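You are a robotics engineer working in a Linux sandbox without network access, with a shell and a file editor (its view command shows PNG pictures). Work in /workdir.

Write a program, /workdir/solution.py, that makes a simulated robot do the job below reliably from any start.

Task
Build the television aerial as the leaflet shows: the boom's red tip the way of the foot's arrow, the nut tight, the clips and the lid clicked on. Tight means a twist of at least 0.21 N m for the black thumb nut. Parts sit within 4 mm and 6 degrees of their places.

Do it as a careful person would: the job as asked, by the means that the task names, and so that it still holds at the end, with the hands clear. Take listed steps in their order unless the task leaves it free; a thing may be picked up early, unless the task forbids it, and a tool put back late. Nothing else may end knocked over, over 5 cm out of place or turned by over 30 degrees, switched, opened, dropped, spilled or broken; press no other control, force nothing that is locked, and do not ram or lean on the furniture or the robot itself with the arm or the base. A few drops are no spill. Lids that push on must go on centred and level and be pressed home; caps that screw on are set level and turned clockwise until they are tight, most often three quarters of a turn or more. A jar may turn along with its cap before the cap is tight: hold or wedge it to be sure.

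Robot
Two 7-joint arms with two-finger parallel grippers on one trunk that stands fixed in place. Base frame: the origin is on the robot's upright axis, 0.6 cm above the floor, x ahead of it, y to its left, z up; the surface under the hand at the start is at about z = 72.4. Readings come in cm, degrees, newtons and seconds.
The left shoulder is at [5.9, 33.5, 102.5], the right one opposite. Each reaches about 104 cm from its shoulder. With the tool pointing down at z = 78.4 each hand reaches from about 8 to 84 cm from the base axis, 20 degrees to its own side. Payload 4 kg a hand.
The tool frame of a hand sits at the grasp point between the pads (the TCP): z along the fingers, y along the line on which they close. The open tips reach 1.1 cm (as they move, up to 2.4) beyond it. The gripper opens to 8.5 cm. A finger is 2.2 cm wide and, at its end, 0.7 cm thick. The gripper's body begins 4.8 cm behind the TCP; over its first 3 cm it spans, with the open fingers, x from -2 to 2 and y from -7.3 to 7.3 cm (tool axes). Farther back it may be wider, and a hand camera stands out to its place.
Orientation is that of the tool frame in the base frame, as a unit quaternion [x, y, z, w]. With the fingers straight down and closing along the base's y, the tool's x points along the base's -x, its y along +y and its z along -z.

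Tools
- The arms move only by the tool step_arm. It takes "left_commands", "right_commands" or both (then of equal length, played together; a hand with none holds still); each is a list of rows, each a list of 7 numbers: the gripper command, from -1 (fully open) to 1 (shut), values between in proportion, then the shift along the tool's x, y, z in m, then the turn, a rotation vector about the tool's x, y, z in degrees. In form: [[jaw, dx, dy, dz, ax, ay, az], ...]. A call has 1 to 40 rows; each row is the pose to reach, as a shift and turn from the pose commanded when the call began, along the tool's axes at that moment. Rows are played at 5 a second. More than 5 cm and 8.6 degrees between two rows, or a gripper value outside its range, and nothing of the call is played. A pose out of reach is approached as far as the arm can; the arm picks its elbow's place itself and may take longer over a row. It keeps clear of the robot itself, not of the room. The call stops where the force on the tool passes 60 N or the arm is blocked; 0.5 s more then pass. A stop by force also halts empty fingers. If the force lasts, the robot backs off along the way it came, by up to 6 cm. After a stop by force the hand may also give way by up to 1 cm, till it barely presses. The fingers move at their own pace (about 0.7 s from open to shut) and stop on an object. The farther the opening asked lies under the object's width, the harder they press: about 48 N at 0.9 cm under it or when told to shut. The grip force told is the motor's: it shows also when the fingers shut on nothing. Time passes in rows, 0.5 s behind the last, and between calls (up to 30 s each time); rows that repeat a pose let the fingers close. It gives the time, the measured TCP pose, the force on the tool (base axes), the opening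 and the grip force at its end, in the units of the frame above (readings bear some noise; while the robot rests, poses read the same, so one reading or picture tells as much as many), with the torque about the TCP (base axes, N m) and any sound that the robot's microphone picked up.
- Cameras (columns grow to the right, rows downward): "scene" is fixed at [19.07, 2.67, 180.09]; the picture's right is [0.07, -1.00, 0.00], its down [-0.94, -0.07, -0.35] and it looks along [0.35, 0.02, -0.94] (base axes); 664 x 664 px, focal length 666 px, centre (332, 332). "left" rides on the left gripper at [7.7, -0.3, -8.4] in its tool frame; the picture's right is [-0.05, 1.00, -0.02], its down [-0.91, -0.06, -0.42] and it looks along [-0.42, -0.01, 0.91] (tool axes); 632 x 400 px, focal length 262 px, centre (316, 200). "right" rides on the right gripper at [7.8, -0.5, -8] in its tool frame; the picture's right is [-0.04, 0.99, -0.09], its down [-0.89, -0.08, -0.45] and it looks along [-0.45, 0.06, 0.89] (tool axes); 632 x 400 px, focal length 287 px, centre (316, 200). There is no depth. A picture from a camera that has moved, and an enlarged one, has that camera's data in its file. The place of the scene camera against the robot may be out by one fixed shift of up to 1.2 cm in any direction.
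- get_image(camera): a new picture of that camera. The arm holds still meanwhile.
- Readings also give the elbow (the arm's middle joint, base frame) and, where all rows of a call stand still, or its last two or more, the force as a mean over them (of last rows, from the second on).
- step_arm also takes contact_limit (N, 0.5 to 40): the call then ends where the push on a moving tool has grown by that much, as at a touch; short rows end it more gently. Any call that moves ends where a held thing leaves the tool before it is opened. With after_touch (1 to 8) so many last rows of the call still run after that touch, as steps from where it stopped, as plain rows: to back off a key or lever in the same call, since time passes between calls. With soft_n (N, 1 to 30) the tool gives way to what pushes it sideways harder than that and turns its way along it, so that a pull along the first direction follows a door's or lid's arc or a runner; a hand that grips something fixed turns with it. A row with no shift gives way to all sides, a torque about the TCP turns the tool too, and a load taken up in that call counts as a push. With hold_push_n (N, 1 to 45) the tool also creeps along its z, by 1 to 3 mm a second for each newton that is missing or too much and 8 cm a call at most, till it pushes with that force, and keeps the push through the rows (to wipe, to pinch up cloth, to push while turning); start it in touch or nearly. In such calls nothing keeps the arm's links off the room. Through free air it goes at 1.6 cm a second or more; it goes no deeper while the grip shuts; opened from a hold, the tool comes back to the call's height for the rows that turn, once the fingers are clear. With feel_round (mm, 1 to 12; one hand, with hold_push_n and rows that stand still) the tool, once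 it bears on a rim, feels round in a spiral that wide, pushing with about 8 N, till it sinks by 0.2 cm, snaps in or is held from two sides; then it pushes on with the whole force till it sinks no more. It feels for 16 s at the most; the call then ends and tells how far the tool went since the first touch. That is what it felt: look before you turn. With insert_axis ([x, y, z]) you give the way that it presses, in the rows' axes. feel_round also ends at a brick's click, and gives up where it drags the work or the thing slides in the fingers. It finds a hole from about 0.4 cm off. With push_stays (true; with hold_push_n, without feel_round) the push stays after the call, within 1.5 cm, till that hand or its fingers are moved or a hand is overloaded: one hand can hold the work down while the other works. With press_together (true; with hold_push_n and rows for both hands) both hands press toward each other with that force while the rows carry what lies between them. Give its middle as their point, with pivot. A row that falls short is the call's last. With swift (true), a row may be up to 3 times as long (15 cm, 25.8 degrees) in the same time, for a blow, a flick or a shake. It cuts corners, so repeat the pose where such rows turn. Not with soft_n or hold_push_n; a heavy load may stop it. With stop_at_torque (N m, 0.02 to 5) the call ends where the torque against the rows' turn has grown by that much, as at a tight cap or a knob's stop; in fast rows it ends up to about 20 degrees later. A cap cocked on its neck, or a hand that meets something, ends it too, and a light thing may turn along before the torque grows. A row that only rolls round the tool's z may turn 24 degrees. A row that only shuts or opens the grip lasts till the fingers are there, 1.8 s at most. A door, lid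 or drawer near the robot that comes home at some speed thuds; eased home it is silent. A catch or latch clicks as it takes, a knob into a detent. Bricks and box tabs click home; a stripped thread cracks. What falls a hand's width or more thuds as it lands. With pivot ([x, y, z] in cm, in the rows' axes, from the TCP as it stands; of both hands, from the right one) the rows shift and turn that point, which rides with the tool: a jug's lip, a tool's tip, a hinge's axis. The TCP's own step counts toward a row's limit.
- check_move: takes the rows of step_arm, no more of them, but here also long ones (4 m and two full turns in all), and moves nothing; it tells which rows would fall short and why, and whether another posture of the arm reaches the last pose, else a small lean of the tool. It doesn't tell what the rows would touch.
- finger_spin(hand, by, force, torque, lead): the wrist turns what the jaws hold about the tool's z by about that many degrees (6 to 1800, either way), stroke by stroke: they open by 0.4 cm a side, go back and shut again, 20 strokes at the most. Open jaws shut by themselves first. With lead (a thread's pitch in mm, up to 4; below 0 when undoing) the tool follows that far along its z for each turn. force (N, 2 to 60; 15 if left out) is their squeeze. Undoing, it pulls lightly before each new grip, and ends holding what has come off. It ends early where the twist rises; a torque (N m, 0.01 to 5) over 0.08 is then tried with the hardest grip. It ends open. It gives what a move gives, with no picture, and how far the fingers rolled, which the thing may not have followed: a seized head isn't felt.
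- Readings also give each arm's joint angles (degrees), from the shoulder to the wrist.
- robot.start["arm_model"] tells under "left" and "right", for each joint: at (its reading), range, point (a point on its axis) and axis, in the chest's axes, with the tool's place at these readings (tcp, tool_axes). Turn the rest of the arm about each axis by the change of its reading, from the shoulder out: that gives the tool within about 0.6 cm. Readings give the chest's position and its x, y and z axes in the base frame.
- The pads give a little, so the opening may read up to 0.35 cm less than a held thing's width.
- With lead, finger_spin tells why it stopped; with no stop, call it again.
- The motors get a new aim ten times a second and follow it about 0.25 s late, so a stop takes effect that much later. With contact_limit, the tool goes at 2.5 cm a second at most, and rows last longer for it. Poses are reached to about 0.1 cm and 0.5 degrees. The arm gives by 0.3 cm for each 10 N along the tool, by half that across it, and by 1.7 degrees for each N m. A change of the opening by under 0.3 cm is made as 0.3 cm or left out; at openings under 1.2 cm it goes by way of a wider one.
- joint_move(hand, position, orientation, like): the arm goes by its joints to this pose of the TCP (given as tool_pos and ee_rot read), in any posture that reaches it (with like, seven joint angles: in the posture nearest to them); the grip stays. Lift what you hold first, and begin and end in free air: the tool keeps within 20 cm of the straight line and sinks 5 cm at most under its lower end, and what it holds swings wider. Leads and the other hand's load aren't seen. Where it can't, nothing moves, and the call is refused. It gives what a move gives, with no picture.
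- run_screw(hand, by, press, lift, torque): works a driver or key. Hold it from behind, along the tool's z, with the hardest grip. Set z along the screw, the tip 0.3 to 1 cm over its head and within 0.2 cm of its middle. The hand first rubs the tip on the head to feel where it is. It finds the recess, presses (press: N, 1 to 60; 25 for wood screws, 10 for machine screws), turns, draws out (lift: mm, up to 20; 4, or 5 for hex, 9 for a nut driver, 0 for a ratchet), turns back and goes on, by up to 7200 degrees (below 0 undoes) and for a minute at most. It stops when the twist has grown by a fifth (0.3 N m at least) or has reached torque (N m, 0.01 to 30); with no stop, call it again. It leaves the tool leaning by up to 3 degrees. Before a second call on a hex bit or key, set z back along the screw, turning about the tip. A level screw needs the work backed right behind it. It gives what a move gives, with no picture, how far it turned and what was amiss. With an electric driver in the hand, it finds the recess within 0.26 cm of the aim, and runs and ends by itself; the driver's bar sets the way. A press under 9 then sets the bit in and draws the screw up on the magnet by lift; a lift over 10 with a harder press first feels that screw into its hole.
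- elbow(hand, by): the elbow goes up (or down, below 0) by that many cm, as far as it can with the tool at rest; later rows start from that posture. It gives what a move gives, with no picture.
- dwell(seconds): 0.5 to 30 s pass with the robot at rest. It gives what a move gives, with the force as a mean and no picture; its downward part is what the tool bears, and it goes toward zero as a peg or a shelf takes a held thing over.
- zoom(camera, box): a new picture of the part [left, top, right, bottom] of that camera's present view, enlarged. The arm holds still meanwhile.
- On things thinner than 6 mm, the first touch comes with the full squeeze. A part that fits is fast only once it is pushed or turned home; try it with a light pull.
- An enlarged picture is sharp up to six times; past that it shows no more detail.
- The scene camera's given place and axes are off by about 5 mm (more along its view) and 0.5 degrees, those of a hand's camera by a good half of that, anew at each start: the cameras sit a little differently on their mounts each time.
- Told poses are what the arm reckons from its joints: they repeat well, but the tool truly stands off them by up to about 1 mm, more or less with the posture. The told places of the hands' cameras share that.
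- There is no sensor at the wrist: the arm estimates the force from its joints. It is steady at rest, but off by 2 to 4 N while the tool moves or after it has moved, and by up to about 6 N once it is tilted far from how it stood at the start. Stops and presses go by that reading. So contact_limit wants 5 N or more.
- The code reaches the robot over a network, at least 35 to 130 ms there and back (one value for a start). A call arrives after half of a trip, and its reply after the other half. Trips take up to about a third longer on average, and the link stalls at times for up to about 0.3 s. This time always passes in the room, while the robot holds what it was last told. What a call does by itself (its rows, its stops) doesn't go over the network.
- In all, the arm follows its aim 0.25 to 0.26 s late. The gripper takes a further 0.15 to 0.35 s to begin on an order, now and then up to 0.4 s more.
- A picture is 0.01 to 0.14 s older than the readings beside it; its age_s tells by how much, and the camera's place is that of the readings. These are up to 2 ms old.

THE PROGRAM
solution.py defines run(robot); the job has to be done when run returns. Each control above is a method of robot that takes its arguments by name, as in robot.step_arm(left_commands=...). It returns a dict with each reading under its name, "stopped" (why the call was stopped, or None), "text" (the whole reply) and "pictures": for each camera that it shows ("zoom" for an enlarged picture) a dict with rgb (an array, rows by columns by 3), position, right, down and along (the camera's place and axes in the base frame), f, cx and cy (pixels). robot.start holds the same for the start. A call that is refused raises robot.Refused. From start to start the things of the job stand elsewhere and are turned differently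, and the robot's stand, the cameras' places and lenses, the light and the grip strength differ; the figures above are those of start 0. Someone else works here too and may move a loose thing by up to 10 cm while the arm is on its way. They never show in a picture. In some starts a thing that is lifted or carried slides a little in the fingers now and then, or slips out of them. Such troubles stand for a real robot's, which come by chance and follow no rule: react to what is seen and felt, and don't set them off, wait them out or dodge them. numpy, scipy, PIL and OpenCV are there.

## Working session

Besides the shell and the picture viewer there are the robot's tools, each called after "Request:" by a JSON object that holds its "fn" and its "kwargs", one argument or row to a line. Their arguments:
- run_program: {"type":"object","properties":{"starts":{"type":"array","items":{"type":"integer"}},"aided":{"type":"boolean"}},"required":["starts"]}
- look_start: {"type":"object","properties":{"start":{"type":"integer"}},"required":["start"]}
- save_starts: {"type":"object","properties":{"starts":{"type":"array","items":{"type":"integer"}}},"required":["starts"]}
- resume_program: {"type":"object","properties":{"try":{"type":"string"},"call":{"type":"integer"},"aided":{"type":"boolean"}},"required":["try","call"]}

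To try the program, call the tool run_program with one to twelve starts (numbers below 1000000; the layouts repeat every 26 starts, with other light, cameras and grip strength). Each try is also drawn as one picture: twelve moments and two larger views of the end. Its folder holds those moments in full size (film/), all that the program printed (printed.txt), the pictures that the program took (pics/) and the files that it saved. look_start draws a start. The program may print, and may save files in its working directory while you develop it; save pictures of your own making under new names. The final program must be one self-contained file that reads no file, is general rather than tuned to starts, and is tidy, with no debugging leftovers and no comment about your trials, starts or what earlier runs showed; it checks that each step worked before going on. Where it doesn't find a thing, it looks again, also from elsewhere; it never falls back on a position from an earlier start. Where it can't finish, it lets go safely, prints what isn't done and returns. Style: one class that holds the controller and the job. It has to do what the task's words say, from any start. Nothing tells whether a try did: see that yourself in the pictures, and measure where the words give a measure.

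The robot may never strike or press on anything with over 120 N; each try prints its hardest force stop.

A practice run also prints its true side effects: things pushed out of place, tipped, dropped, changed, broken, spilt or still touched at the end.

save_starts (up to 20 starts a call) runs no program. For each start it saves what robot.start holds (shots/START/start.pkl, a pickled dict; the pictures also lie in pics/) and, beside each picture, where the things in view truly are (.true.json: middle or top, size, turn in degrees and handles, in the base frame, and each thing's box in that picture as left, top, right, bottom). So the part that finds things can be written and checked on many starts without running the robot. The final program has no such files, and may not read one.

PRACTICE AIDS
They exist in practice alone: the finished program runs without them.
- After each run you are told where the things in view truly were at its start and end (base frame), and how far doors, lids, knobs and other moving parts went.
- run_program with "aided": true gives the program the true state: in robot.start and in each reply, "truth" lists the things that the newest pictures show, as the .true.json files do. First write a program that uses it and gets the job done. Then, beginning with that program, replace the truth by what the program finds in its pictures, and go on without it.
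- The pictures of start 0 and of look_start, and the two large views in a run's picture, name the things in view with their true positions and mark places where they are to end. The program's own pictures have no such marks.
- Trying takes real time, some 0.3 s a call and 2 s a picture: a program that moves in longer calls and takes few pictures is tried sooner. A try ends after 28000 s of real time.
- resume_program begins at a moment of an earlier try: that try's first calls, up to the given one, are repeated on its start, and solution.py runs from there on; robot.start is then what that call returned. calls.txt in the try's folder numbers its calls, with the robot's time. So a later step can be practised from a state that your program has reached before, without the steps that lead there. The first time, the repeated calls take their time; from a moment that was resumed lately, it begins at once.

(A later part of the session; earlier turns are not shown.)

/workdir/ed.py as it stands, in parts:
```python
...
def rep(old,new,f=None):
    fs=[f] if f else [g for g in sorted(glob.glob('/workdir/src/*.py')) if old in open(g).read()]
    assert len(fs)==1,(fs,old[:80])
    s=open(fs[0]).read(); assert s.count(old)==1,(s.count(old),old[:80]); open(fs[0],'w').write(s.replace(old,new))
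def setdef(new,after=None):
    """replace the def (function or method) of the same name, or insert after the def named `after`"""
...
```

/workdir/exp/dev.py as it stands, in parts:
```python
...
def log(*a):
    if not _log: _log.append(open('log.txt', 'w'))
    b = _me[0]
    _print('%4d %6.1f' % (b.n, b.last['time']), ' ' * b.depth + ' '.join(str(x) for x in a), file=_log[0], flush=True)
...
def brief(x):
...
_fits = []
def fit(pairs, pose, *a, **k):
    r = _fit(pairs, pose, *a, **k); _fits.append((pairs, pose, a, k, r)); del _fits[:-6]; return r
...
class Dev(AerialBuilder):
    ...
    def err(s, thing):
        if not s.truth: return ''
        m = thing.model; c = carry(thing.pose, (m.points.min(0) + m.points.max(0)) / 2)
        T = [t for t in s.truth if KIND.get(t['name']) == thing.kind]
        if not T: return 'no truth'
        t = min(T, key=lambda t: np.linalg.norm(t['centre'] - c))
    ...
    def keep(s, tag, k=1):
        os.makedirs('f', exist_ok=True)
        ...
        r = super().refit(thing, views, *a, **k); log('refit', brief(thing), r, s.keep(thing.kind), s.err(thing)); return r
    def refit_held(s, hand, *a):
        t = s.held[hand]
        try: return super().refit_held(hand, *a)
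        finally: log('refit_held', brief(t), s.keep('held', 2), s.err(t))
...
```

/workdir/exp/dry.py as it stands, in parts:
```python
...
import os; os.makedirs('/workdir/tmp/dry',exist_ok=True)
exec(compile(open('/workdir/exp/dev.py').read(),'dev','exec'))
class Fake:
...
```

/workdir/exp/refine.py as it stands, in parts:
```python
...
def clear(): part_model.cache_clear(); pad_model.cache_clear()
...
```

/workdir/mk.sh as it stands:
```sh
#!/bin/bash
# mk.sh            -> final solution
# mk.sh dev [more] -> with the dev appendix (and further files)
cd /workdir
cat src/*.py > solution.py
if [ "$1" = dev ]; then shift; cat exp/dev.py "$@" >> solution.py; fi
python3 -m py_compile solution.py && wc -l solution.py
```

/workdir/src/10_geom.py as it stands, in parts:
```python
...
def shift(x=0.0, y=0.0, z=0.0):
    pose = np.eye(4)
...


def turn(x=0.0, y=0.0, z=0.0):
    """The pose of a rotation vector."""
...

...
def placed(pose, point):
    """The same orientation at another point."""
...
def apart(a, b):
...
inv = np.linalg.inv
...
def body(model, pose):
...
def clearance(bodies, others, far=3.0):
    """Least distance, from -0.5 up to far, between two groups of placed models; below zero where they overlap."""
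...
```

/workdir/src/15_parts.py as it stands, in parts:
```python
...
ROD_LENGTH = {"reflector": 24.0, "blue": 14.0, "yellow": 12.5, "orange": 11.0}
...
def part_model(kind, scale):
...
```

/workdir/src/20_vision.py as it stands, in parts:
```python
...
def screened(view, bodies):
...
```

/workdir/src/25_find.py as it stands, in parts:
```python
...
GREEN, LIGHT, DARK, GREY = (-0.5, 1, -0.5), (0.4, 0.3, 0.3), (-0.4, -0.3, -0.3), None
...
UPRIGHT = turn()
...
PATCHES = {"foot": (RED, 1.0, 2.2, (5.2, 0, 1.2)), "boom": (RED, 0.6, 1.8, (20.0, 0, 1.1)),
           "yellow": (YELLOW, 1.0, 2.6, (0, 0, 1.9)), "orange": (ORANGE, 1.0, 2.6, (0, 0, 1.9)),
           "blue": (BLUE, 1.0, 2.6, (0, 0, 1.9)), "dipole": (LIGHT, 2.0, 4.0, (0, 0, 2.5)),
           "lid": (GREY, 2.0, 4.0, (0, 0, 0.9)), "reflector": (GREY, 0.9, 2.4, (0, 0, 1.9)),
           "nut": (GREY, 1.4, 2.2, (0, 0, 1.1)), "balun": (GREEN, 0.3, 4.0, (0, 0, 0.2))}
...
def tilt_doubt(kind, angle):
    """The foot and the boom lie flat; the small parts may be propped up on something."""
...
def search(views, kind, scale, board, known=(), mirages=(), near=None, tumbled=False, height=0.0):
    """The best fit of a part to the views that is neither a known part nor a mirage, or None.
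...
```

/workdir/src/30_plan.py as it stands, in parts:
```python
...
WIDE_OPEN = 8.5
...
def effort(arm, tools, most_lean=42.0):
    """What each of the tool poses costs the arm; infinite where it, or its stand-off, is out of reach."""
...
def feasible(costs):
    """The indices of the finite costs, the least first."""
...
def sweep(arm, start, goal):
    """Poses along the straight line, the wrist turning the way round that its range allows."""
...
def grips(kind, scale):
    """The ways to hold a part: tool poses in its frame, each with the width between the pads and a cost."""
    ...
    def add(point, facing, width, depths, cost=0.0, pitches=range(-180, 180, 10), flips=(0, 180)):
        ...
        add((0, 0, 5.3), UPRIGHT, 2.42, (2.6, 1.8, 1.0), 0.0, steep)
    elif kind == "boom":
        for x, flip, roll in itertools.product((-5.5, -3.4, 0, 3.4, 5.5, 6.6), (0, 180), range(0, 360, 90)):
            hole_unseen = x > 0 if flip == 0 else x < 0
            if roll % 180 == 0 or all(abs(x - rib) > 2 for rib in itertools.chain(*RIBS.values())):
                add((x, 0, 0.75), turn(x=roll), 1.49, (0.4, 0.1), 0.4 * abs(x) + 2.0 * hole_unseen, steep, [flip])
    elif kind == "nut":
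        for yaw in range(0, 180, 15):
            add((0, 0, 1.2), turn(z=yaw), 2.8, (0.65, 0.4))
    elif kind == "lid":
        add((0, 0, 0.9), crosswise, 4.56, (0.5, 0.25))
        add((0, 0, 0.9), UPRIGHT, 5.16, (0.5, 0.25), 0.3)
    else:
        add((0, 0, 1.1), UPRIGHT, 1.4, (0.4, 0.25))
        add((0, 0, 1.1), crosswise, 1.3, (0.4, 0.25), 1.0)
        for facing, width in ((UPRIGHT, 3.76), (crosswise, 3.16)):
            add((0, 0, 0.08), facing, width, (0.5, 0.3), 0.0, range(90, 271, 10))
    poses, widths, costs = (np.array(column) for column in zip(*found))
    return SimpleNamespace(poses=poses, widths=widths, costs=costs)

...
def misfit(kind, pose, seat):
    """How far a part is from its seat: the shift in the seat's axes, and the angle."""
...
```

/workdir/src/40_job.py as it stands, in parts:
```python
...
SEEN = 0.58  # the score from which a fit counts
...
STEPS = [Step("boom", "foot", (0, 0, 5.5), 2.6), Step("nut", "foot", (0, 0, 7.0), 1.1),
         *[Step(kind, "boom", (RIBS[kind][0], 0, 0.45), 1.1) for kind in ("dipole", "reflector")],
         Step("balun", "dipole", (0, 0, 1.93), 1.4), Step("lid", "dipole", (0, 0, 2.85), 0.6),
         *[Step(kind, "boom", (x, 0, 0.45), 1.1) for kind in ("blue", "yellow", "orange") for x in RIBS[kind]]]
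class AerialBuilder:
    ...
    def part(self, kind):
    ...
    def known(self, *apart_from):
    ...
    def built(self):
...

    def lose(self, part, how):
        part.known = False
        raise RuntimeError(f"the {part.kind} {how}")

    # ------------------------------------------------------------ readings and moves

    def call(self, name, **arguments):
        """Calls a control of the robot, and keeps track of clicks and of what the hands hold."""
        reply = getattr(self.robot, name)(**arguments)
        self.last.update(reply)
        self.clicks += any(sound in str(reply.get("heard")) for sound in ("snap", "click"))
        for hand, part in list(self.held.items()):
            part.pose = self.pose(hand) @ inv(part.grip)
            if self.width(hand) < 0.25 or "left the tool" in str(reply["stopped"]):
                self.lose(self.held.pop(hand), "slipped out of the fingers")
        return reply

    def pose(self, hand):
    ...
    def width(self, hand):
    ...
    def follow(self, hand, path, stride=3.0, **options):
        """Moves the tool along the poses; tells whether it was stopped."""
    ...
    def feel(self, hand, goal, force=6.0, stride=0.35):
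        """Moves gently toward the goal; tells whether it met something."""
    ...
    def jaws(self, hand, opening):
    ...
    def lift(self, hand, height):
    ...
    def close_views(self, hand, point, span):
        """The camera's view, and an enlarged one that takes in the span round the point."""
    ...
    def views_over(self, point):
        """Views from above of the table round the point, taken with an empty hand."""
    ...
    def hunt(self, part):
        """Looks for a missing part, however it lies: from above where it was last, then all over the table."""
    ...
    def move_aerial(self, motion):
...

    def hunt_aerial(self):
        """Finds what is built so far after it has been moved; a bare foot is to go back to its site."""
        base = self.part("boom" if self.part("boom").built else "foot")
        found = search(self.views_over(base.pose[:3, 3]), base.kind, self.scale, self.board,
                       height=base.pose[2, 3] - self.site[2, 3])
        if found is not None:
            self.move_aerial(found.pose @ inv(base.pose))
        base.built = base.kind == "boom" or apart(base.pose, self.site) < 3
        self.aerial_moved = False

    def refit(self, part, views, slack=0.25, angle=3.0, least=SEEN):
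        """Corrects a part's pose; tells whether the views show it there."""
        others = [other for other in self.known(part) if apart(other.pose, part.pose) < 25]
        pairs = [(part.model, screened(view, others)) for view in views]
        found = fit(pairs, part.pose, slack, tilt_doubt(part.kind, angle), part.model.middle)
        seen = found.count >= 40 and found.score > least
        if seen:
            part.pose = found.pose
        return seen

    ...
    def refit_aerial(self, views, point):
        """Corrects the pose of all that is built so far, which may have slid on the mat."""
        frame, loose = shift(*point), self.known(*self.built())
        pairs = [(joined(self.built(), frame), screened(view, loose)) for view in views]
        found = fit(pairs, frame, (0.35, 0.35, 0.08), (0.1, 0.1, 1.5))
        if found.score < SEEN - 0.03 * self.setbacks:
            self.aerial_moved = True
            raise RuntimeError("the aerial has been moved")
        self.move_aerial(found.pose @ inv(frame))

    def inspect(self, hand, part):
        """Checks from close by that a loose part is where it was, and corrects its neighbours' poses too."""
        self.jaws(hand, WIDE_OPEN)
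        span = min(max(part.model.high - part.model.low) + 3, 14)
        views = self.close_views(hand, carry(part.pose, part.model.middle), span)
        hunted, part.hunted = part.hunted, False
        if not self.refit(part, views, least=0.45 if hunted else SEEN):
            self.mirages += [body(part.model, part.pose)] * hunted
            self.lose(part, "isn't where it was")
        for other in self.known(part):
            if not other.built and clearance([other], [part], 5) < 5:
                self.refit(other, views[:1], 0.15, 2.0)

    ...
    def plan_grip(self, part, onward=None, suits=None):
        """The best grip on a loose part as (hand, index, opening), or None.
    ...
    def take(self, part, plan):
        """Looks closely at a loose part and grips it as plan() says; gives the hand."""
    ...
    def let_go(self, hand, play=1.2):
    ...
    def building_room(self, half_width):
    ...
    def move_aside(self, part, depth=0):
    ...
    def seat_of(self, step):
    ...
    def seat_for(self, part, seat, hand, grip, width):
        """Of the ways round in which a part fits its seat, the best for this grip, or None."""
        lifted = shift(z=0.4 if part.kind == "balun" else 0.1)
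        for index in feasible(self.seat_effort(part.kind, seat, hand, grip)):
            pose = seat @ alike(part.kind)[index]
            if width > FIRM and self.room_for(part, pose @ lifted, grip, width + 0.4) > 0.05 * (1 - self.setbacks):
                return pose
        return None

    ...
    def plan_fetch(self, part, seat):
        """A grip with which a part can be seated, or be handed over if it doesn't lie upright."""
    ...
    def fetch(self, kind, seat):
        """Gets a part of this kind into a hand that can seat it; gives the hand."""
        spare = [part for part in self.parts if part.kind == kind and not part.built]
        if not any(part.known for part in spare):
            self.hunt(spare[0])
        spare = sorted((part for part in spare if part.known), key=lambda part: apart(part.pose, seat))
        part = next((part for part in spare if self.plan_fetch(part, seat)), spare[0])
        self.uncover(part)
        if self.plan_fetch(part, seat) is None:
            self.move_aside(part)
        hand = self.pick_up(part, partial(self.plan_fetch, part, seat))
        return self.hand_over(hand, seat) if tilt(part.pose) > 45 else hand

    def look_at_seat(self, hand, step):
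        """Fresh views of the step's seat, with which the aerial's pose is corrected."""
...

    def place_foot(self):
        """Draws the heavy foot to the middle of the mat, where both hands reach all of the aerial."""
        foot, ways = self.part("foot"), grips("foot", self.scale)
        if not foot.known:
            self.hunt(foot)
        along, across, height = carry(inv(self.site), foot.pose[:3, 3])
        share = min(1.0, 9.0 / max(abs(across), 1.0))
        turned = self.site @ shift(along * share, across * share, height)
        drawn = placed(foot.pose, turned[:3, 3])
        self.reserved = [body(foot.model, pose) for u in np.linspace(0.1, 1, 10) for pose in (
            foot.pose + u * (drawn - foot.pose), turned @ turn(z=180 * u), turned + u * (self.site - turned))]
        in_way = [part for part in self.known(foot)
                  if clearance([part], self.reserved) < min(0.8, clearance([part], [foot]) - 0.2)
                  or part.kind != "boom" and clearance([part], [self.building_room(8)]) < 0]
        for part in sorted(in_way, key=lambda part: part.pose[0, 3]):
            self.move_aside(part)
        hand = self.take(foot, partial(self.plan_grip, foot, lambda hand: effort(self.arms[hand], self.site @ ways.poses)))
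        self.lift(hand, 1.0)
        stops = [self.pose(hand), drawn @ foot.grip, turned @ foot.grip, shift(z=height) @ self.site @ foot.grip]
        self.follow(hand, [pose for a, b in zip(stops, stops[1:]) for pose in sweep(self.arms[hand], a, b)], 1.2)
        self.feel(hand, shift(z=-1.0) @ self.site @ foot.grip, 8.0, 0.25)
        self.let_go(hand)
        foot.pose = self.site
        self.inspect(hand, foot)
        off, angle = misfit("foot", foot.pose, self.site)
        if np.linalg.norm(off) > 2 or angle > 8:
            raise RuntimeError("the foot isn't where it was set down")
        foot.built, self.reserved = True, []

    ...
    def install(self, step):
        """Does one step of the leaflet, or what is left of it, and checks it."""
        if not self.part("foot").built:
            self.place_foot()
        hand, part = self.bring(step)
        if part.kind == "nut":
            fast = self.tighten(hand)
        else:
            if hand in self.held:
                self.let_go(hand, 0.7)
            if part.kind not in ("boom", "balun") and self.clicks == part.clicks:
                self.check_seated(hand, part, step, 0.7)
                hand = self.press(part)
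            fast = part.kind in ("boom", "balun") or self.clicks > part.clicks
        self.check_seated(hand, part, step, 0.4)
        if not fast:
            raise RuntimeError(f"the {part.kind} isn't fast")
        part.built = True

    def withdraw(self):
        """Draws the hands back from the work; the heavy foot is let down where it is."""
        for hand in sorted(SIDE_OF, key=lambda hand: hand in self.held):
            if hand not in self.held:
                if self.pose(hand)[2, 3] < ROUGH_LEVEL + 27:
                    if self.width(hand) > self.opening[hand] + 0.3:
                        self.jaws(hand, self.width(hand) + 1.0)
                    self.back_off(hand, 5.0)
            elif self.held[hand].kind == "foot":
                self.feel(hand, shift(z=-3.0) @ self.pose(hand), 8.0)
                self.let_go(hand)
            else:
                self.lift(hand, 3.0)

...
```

```bash
cd /workdir && python3 - <<'E'
from ed import *
rep('"lid": (GREY, 2.0, 4.0, (0, 0, 0.9))','"lid": (GREY, 2.0, 4.0, (0, 0, 0.75))')
setdef('''
def close_fit(views, kind, scale, pose):
    """The fit to close views. A poor one is sought further off, and lid and nut may lie the other way up."""
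    anchor, pairs = np.multiply(PATCHES[kind][3], scale), [(part_model(kind, scale), view) for view in views]
    fits = [fit(pairs, pose, 0.25, tilt_doubt(kind, 3), pairs[0][0].middle)]
    rolls = [0, *[90, -90] * (kind in ROD_LENGTH)] * (fits[0].score < 0.65) + [180] * (kind in ("lid", "nut"))
    for roll in rolls:
        rolled = fits[0].pose @ shift(*anchor) @ turn(y=roll) @ shift(*-anchor)
        fits.append(fit(pairs, rolled, 0.7, tilt_doubt(kind, 10), pairs[0][0].middle))
        fits[-1].score -= 0.05
    return max(fits, key=lambda found: (found.score - 0.5) * found.count)
''','tilt_doubt')
setdef('''
    def past_others(self, part, views):
        """The views, with the part's neighbours as things that may hide it."""
        return [screened(view, [other for other in self.known(part) if apart(other.pose, part.pose) < 25])
                for view in views]
''','hunt_aerial')
setdef('''
    def refit(self, part, views, slack, angle):
        """Corrects a part's pose; tells whether the views show it there."""
        pairs = [(part.model, view) for view in self.past_others(part, views)]
        found = fit(pairs, part.pose, slack, tilt_doubt(part.kind, angle), part.model.middle)
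        seen = found.count >= 40 and found.score > SEEN
        if seen:
            part.pose = found.pose
        return seen
''')
rep('''        hunted, part.hunted = part.hunted, False
        if not self.refit(part, views, least=0.45 if hunted else SEEN):
            self.mirages += [body(part.model, part.pose)] * hunted
            self.lose(part, "isn't where it was")
''','''        found = close_fit(self.past_others(part, views), part.kind, self.scale, part.pose)
        hunted, part.hunted = part.hunted, False
        if found.count < 40 or found.score < (0.45 if hunted else SEEN):
            self.mirages += [body(part.model, part.pose)] * hunted
            self.lose(part, "isn't where it was")
        part.pose = found.pose
''')
rep('''> 0.05 * (1 - self.setbacks):''','''> least:''')
rep('''        lifted = shift(z=0.4 if part.kind == "balun" else 0.1)
''','''        lifted = shift(z=0.4 if part.kind == "balun" else 0.1)
        least = (-0.1 if hand in self.held else 0.05) - 0.05 * self.setbacks
''')
rep('''add((0, 0, 1.2), turn(z=yaw), 2.8, (0.65, 0.4))''','''add((0, 0, 1.2), turn(z=yaw), 2.8, (0.65, 0.4, 0.1))''')
rep('''        add((0, 0, 0.9), crosswise, 4.56, (0.5, 0.25))
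        add((0, 0, 0.9), UPRIGHT, 5.16, (0.5, 0.25), 0.3)''','''        add((0, 0, 0.67), crosswise, 4.56, (0.27, 0.02))
        add((0, 0, 0.67), UPRIGHT, 5.16, (0.27, 0.02), 0.3)''')
rep('''        turned = self.site @ shift(along * share, across * share, height)
''','''        turned = self.site @ shift(along * share, across * share, height + 0.4)
''')
rep('''        hand = self.take(foot, partial(self.plan_grip, foot, lambda hand: effort(self.arms[hand], self.site @ ways.poses)))
        self.lift(hand, 1.0)
        stops = [self.pose(hand), drawn @ foot.grip, turned @ foot.grip, shift(z=height) @ self.site @ foot.grip]
''','''        at_site = {hand: effort(arm, self.site @ ways.poses) for hand, arm in self.arms.items()}
        hand = self.take(foot, partial(self.plan_grip, foot, at_site.get))
        for _ in range(4):
            if foot.pose[2, 3] < drawn[2, 3] - 0.1:
                self.lift(hand, 0.8)
        stops = [pose @ foot.grip for pose in (foot.pose, drawn, turned, shift(z=height + 0.4) @ self.site)]
''')
rep('"""Draws the heavy foot to the middle','"""Carries the heavy foot, low down, to the middle')
rep('''    def refit_held(s, hand, *a):''','''    def inspect(s, hand, part):
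        global close_fit
        inner = close_fit
        def logged(*a):
            _fits.clear(); r = inner(*a); t = SimpleNamespace(kind=part.kind, model=part.model, pose=r.pose)
            log('refit', brief(t), 'sc %.2f' % r.score, s.err(t), s.keep('close', len(_fits))); return r
        close_fit = logged
        try: return super().inspect(hand, part)
        finally: close_fit = inner
    def refit_held(s, hand, *a):''','/workdir/exp/dev.py')
E
cat exp/dry.py; cat exp/fuzz.py
```

```text
"""dry run of the planner on a fake robot"""
from lib import *
import os; os.makedirs('/workdir/tmp/dry',exist_ok=True)
exec(compile(open('/workdir/exp/dev.py').read(),'dev','exec'))
class Fake:
    class Refused(Exception): pass
    def __init__(s,last): s.start=dict(last); s.l=s.start; s.t=0
    def step_arm(s,left_commands=None,right_commands=None,**k):
        h='left' if left_commands else 'right'; rows=np.array(left_commands or right_commands); b=s.b
        prev=np.eye(4)
        for r in rows:
            P=shift(*r[1:4]*100)@turn(*r[4:]); a=turn_of(inv(prev)@P)
            assert apart(P,prev)<=5 and np.linalg.norm(a)<=(24 if np.abs(a[:2]).max()<1e-4 else 8.6),(apart(P,prev),a)
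            prev=P
            st=posture(b.arms[h],b.pose(h)@P)
            if abs(st.twist)>172 or st.reach>73 or st.reach<25 or st.bend>116: log('LIMIT',st); s.lim=getattr(s,'lim',0)+1
        assert len(rows)<=40
        P=b.pose(h)@P; l=dict(b.last); l[h+'_tool_pos']=list(P[:3,3]); l[h+'_ee_rot']=list(Rotation.from_matrix(P[:3,:3]).as_quat())
        w=(1-rows[-1,0])/2*8.5; l[h+'_width']=round(max(w,b.held[h].width if h in b.held else getattr(b,'gw',0)),2)
        l[h+'_joint angles']=list(joint_angles(b.arms[h],P,l[h+'_joint angles']))
        s.t+=len(rows)/5+.7; l.update(time=s.t,text='',stopped=None); return l
    def joint_move(s,hand,position,orientation,like):
        l=dict(s.b.last); s.t+=.8+np.abs(np.subtract(like,l[hand+'_joint angles'])).max()/20
        assert np.abs(like).max()<175 and 2<like[3]<145 and abs(like[5])<117,like
        l.update({hand+'_tool_pos':position,hand+'_ee_rot':orientation,hand+'_joint angles':like},time=s.t,text='',stopped=None); return l
    def finger_spin(s,**k): s.t+=100; return dict(s.b.last,stopped='torque asked for')
    def dwell(s,seconds): s.t+=seconds; return dict(s.b.last)
class Dry(Dev):
    def close_views(s,*a,**k): return []
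    def refit(s,*a,**k): return True
    def refit_held(s,*a,**k): return True
    def refit_aerial(s,*a,**k): return True
    def checkpoint(s,t): pass
    def close_on(s,h,t,i,*a):
        s.gw=grips(t.kind,s.scale).widths[i]
        try: return super().close_on(h,t,i,*a)
        finally: s.gw=0
    def bear_on(s,*a,**k): s.clicks+=1
def setup(s):
    os.makedirs(f'/workdir/tmp/dry/{s}',exist_ok=True); os.chdir(f'/workdir/tmp/dry/{s}'); _log.clear(); _me.clear()
    st=pickle.load(open(f'/workdir/tmp/st{s}.pkl','rb')); r=Fake(st['last']); b=Dry(r); r.b=b
    vars(b).update({k:v for k,v in st.items() if k in('board','site','scale','room')}); b.truth=None; b.skip=3
    b.parts=[SimpleNamespace(**vars(t),known=True,hunted=False,clicks=np.inf,presses=0) for t in st['things']]
    upgrade(b.board,b.room,*b.parts); return r,b
for s in map(int,sys.argv[1:] if __name__=='__main__' else []):
    r,b=setup(s)
    t=time.time()
    try: b.build()
    except Exception: _print(traceback.format_exc()[-900:])
    _print(s,'stage',b.stage,'calls',b.n,'t %.0f cpu %.0f'%(r.t,time.time()-t),'lim',getattr(r,'lim',0),flush=True)
"""planner fuzz: a part is dropped somewhere on its way. fuzz.py from to [near]"""
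from dry import *
from builtins import print
import dry, lib
SETS=[0,1,2,3,4,8,9,11,26]
def case(seed,near=None):
    g=np.random.default_rng(seed); s=SETS[g.integers(len(SETS))]; r,b=setup(s); k=int(g.integers(len(STEPS)))
    os.makedirs(f'/workdir/tmp/dry/f{seed%2}',exist_ok=True); os.chdir(f'/workdir/tmp/dry/f{seed%2}')
    foot=b.part('foot'); foot.pose=b.site; foot.built=True
    for st in STEPS[:k]:
        p=next(p for p in b.parts if p.kind==st.kind and not p.built); p.pose=b.seat_of(st); p.built=True
    st=STEPS[k]; p=next(p for p in b.parts if p.kind==st.kind and not p.built); seat=b.seat_of(st); start=p.pose
    b.parts=[q for q in b.parts if q is p or q.built or q.kind!=p.kind and clearance([q],[b.building_room(8)])>0]
    u=g.random(); near=g.random()<.5 if near is None else near
    for _ in range(999):
        ways=resting_ways(p.kind,True); w=int(g.integers(len(ways))); R=turn(z=g.uniform(0,360) if p.kind!='boom' else 90+g.normal()*15)@ways[w][0]
        uu=1 if near else g.random()
        c=start[:3,3]*(1-uu)+seat[:3,3]*uu+g.normal(size=3)*3; P=shift(*c)@R@shift(*-p.model.middle); pts=carry(P,p.model.points)
        z=max(ground_level(b.board,q) for q in pts); onfoot=(np.abs(carry(inv(b.site),c)[:2])<np.array([8.4,5.4])*b.scale).all()
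        if onfoot: z=b.site[2,3]+1.2*b.scale
        p.pose=shift(z=z-pts[:,2].min())@P
        if clearance([p],b.obstacles(p))>-.05: break
    return r,b,p,st,f'{seed} set{s} {brief(st)} way{w} at {carry(inv(b.site),c)[:2].round(1)} yaw {wrap(heading(R[:3,1])-90):.0f} foot{int(onfoot)}'
if __name__=='__main__':
    out=[]; lib.print=out.append
    for seed in (range(int(sys.argv[1]),int(sys.argv[2]),2) if sys.argv[1]!='-' else map(int,sys.argv[2:])):
        r,b,p,st,d=case(seed); out.clear(); b.skip=0; t=time.time(); lib.TRIES=4
        ok=b.persist(b.install,st)
        print('OK  ' if ok else 'FAIL',d,'cpu %.0f'%(time.time()-t),'lim',getattr(r,'lim',0),len(out),list(dict.fromkeys(o[9:] for o in out)),flush=True)
```

```bash
cd /workdir && python3 - <<'E'
from ed import *
rep("    def refit(s,*a,**k): return True\n","    def refit(s,*a,**k): return True\n    def inspect(s,h,p): s.jaws(h,WIDE_OPEN)\n",'/workdir/exp/dry.py')
E
cd exp && export OMP_NUM_THREADS=1 && (python3 fuzz.py - 48 70 18 22 26 82 92 6 44 96 | cut -c1-170) & cd /workdir/exp; OMP_NUM_THREADS=1 python3 fuzz.py - 49 61 87 19 73 9 97 129 39 47 | cut -c1-170; wait
```

```text
FAIL 49 set0 balun@0 way2 at [-14.8  -0.3] yaw 56 foot0 cpu 2 lim 0 4 ['no way to grip the balun']
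FAIL 61 set3 balun@0 way2 at [-9.7  5.1] yaw -24 foot0 cpu 1 lim 5 4 ['no way to grip the balun']
FAIL 87 set8 blue@-7.6 way2 at [-10.5   2.9] yaw -96 foot0 cpu 23 lim 5 4 ['no way to grip the blue']
FAIL 19 set8 lid@0 way0 at [-14.9  -1.1] yaw 112 foot0 cpu 2 lim 5 4 ['no way to grip the lid']
OK   73 set11 lid@0 way3 at [-19.3  -1.4] yaw 79 foot0 cpu 2 lim 0 0 []
FAIL 9 set3 orange@13.2 way2 at [10.5 -3.2] yaw -102 foot0 cpu 11 lim 5 4 ['no way to grip the orange']
FAIL 97 set1 yellow@4.4 way1 at [-12.5  -5.7] yaw 65 foot0 cpu 20 lim 0 4 ['no way to grip the yellow']
FAIL 129 set4 balun@0 way3 at [-6.7 -3.8] yaw -81 foot1 cpu 5 lim 0 4 ['no way to grip the balun']
FAIL 39 set26 blue@-7.6 way0 at [-6.4 -1. ] yaw -151 foot1 cpu 37 lim 0 4 ['no way to grip the blue', 'no free place for the blue']
FAIL 47 set0 yellow@4.4 way0 at [2.3 2.4] yaw -12 foot1 cpu 60 lim 0 4 ['no way to grip the yellow']
FAIL 48 set1 balun@0 way0 at [-10.9  -5.7] yaw -125 foot0 cpu 2 lim 0 4 ['no way to grip the balun']
FAIL 70 set8 balun@0 way0 at [-10.7   4.2] yaw -93 foot0 cpu 2 lim 5 4 ['no way to grip the balun']
FAIL 18 set26 balun@0 way1 at [-14.   -2.8] yaw -11 foot0 cpu 2 lim 0 4 ['no way to grip the balun']
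FAIL 22 set9 balun@0 way1 at [-11.4   5.1] yaw 165 foot0 cpu 2 lim 5 4 ['no way to grip the balun']
FAIL 26 set11 lid@0 way1 at [-13.9   1.3] yaw -67 foot0 cpu 1 lim 0 4 ['no way to grip the lid']
FAIL 82 set9 orange@17.6 way2 at [18.4 -0.6] yaw -17 foot0 cpu 10 lim 5 4 ['no way to grip the orange']
FAIL 92 set4 blue@-3.4 way1 at [-6.1 -3.1] yaw 14 foot1 cpu 82 lim 0 4 ['no way to grip the blue']
FAIL 6 set4 blue@-7.6 way1 at [-4.9  0.1] yaw -5 foot1 cpu 97 lim 0 4 ['no way to grip the blue']
FAIL 44 set9 nut@0 way2 at [2.3 1.8] yaw -116 foot1 cpu 17 lim 5 4 ['no way to grip the nut']
FAIL 96 set11 yellow@4.4 way2 at [-5.7 -3.5] yaw -169 foot1 cpu 53 lim 0 4 ['no way to grip the yellow']
```

```bash
cd /workdir && cp -r src tmp/src_v3 && python3 - <<'E'
from ed import *
setdef('''
    def lose(self, part, how):
        part.known = part.built
        self.aerial_moved |= part.built
        raise RuntimeError(f"the {part.kind} {how}")
''')
rep('''            part.pose = self.pose(hand) @ inv(part.grip)
            if self.width(hand) < 0.25''','''            motion = self.pose(hand) @ inv(part.pose @ part.grip)
            for carried in self.built() if part.built else [part]:
                carried.pose = motion @ carried.pose
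            if self.width(hand) < 0.25''')
setdef('''
    def hunt_aerial(self):
        """Finds what is built so far after it has been moved."""
        base = self.part("boom" if self.part("boom").built else "foot")
        found = search(self.views_over(base.pose[:3, 3]), base.kind, self.scale, self.board,
                       height=apart(base.pose, self.part("foot").pose))
        if found is not None:
            self.move_aerial(found.pose @ inv(base.pose))
        self.aerial_moved = False
''')
rep('''            self.aerial_moved = True
            raise RuntimeError("the aerial has been moved")
''','''            self.lose(self.part("foot"), "has been moved")
''')
setdef('''
    def place_foot(self):
        """Brings the foot to the middle of the mat, where both hands reach all of the aerial."""
        foot = self.part("foot")
        if not foot.known:
            self.hunt(foot)
        (along, across, height), angle = misfit("foot", foot.pose, self.site)
        if foot.built and np.hypot(along, across) < 3 and angle < 10:
            return
        share = min(1.0, 9.0 / max(abs(across), 1.0))
        turned = self.site @ shift(along * share, across * share, height)
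        drawn = placed(foot.pose, turned[:3, 3])
        self.reserved = [body(foot.model, pose) for u in np.linspace(0.1, 1, 10) for pose in (
            foot.pose + u * (drawn - foot.pose), turned @ turn(z=180 * u), turned + u * (self.site - turned))]
        in_way = [part for part in self.known(foot, *self.built())
                  if clearance([part], self.reserved) < min(0.8, clearance([part], [foot]) - 0.2)
                  or part.kind != "boom" and clearance([part], [self.building_room(8)]) < 0]
        for part in sorted(in_way, key=lambda part: part.pose[0, 3]):
            self.move_aside(part)
        self.carry_foot(drawn, turned, self.site)
        self.reserved = []
''')
setdef('''
    def carry_foot(self, *stops):
        """Carries the heavy foot, with what is built on it, just above the table through the poses to the last one."""
        foot = self.part("foot")
        handle = self.part("nut") if self.part("nut").built else foot
        arrivals = stops[-1] @ inv(foot.pose) @ handle.pose @ grips(handle.kind, self.scale).poses
        hand = self.take(handle, partial(self.plan_grip, handle, lambda hand: effort(self.arms[hand], arrivals)))
        grip, level = inv(foot.pose) @ handle.pose @ handle.grip, foot.pose[2, 3] + 0.4
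        for _ in range(4):
            if foot.pose[2, 3] < level - 0.1:
                self.lift(hand, 0.8)
        tools = [self.pose(hand), *(shift(z=level - stop[2, 3]) @ stop @ grip for stop in stops)]
        self.follow(hand, [pose for a, b in zip(tools, tools[1:]) for pose in sweep(self.arms[hand], a, b)], 1.2)
        self.feel(hand, shift(z=-1.0) @ stops[-1] @ grip, 8.0, 0.25)
        self.let_go(hand)
        foot.built = True
        self.move_aerial(stops[-1] @ inv(foot.pose))
        self.jaws(hand, WIDE_OPEN)
        saddle = self.seat_of(STEPS[0])[:3, 3]
        self.refit_aerial(self.close_views(hand, saddle, 14), saddle)

    def draw_aerial_from(self, part):
        """Sets the aerial aside, so that a part that has fallen under it lies open."""
        home, others = self.part("foot").pose, self.known(*self.built()) + [self.room]
        column = [body(part.model, shift(z=z) @ part.pose) for z in (0, 5)]

        def aerial_at(way):
            return [body(one.model, home @ shift(*way) @ inv(home) @ one.pose) for one in self.built()]

        ways = np.array(list(itertools.product(range(-30, 31, 4), (-5, 0, 5))))
        merits = np.array([clearance(column, aerial_at(way), 7.0) - 0.05 * np.abs(way).sum() for way in ways])
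        for way in ways[feasible(np.where(merits > 1, -merits, np.inf))]:
            if all(clearance(aerial_at(u * way), others, 0.3) > u - 0.8 for u in np.linspace(0.2, 1, 5)):
                return self.carry_foot(home @ shift(*way))
        raise RuntimeError(f"the {part.kind} is out of reach")
''','uncover')
rep('''        if self.plan_fetch(part, seat) is None:
            self.move_aside(part)
''','''        if self.plan_fetch(part, seat) is None:
            if self.setbacks > 1 and clearance([part], [self.building_room(11)]) < 0 and self.plan_grip(part) is None:
                self.draw_aerial_from(part)
            self.move_aside(part)
            self.place_foot()
''')
rep('''        if not self.part("foot").built:
            self.place_foot()
''','''        self.place_foot()
''')
rep('''            elif self.held[hand].kind == "foot":''','''            elif self.held[hand].kind == "foot" or self.held[hand].built:''')
E
cd exp && export OMP_NUM_THREADS=1 && (python3 fuzz.py - 48 70 18 22 26 82 44 | cut -c1-200) & cd /workdir/exp; sleep 1; OMP_NUM_THREADS=1 python3 fuzz.py - 49 61 87 19 9 97 129 | cut -c1-200; wait
```

```text
OK   48 set1 balun@0 way0 at [-10.9  -5.7] yaw -125 foot0 cpu 3 lim 0 2 ['no way to grip the balun']
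OK   70 set8 balun@0 way0 at [-10.7   4.2] yaw -93 foot0 cpu 3 lim 5 2 ['no way to grip the balun']
OK   18 set26 balun@0 way1 at [-14.   -2.8] yaw -11 foot0 cpu 3 lim 0 2 ['no way to grip the balun']
OK   22 set9 balun@0 way1 at [-11.4   5.1] yaw 165 foot0 cpu 3 lim 5 2 ['no way to grip the balun']
OK   26 set11 lid@0 way1 at [-13.9   1.3] yaw -67 foot0 cpu 3 lim 0 2 ['no way to grip the lid']
OK   82 set9 orange@17.6 way2 at [18.4 -0.6] yaw -17 foot0 cpu 11 lim 5 2 ['no way to grip the orange']
OK   44 set9 nut@0 way2 at [2.3 1.8] yaw -116 foot1 cpu 15 lim 5 2 ['no way to grip the nut']
OK   49 set0 balun@0 way2 at [-14.8  -0.3] yaw 56 foot0 cpu 4 lim 0 2 ['no way to grip the balun']
OK   61 set3 balun@0 way2 at [-9.7  5.1] yaw -24 foot0 cpu 3 lim 5 2 ['no way to grip the balun']
OK   87 set8 blue@-7.6 way2 at [-10.5   2.9] yaw -96 foot0 cpu 21 lim 5 2 ['no way to grip the blue']
OK   19 set8 lid@0 way0 at [-14.9  -1.1] yaw 112 foot0 cpu 2 lim 5 2 ['no way to grip the lid']
OK   9 set3 orange@13.2 way2 at [10.5 -3.2] yaw -102 foot0 cpu 9 lim 5 2 ['no way to grip the orange']
OK   97 set1 yellow@4.4 way1 at [-12.5  -5.7] yaw 65 foot0 cpu 15 lim 0 2 ['no way to grip the yellow']
OK   129 set4 balun@0 way3 at [-6.7 -3.8] yaw -81 foot1 cpu 6 lim 0 2 ['no way to grip the balun']
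```

```bash
cd /workdir/exp && export OMP_NUM_THREADS=1 && (python3 dry.py 0 1 2 3 &  python3 dry.py 4 8 9 11; wait); cd .. && ./mk.sh dev
```

```text
the aerial is built
0 stage 15 calls 343 t 977 cpu 17 lim 0
the aerial is built
4 stage 15 calls 348 t 971 cpu 26 lim 0
the aerial is built
1 stage 15 calls 346 t 984 cpu 15 lim 0
the aerial is built
8 stage 15 calls 365 t 1019 cpu 19 lim 0
the aerial is built
2 stage 15 calls 331 t 907 cpu 15 lim 0
the aerial is built
3 stage 15 calls 314 t 876 cpu 14 lim 0
the aerial is built
9 stage 15 calls 335 t 948 cpu 17 lim 0
the aerial is built
11 stage 15 calls 330 t 891 cpu 15 lim 0
1861 solution.py
```

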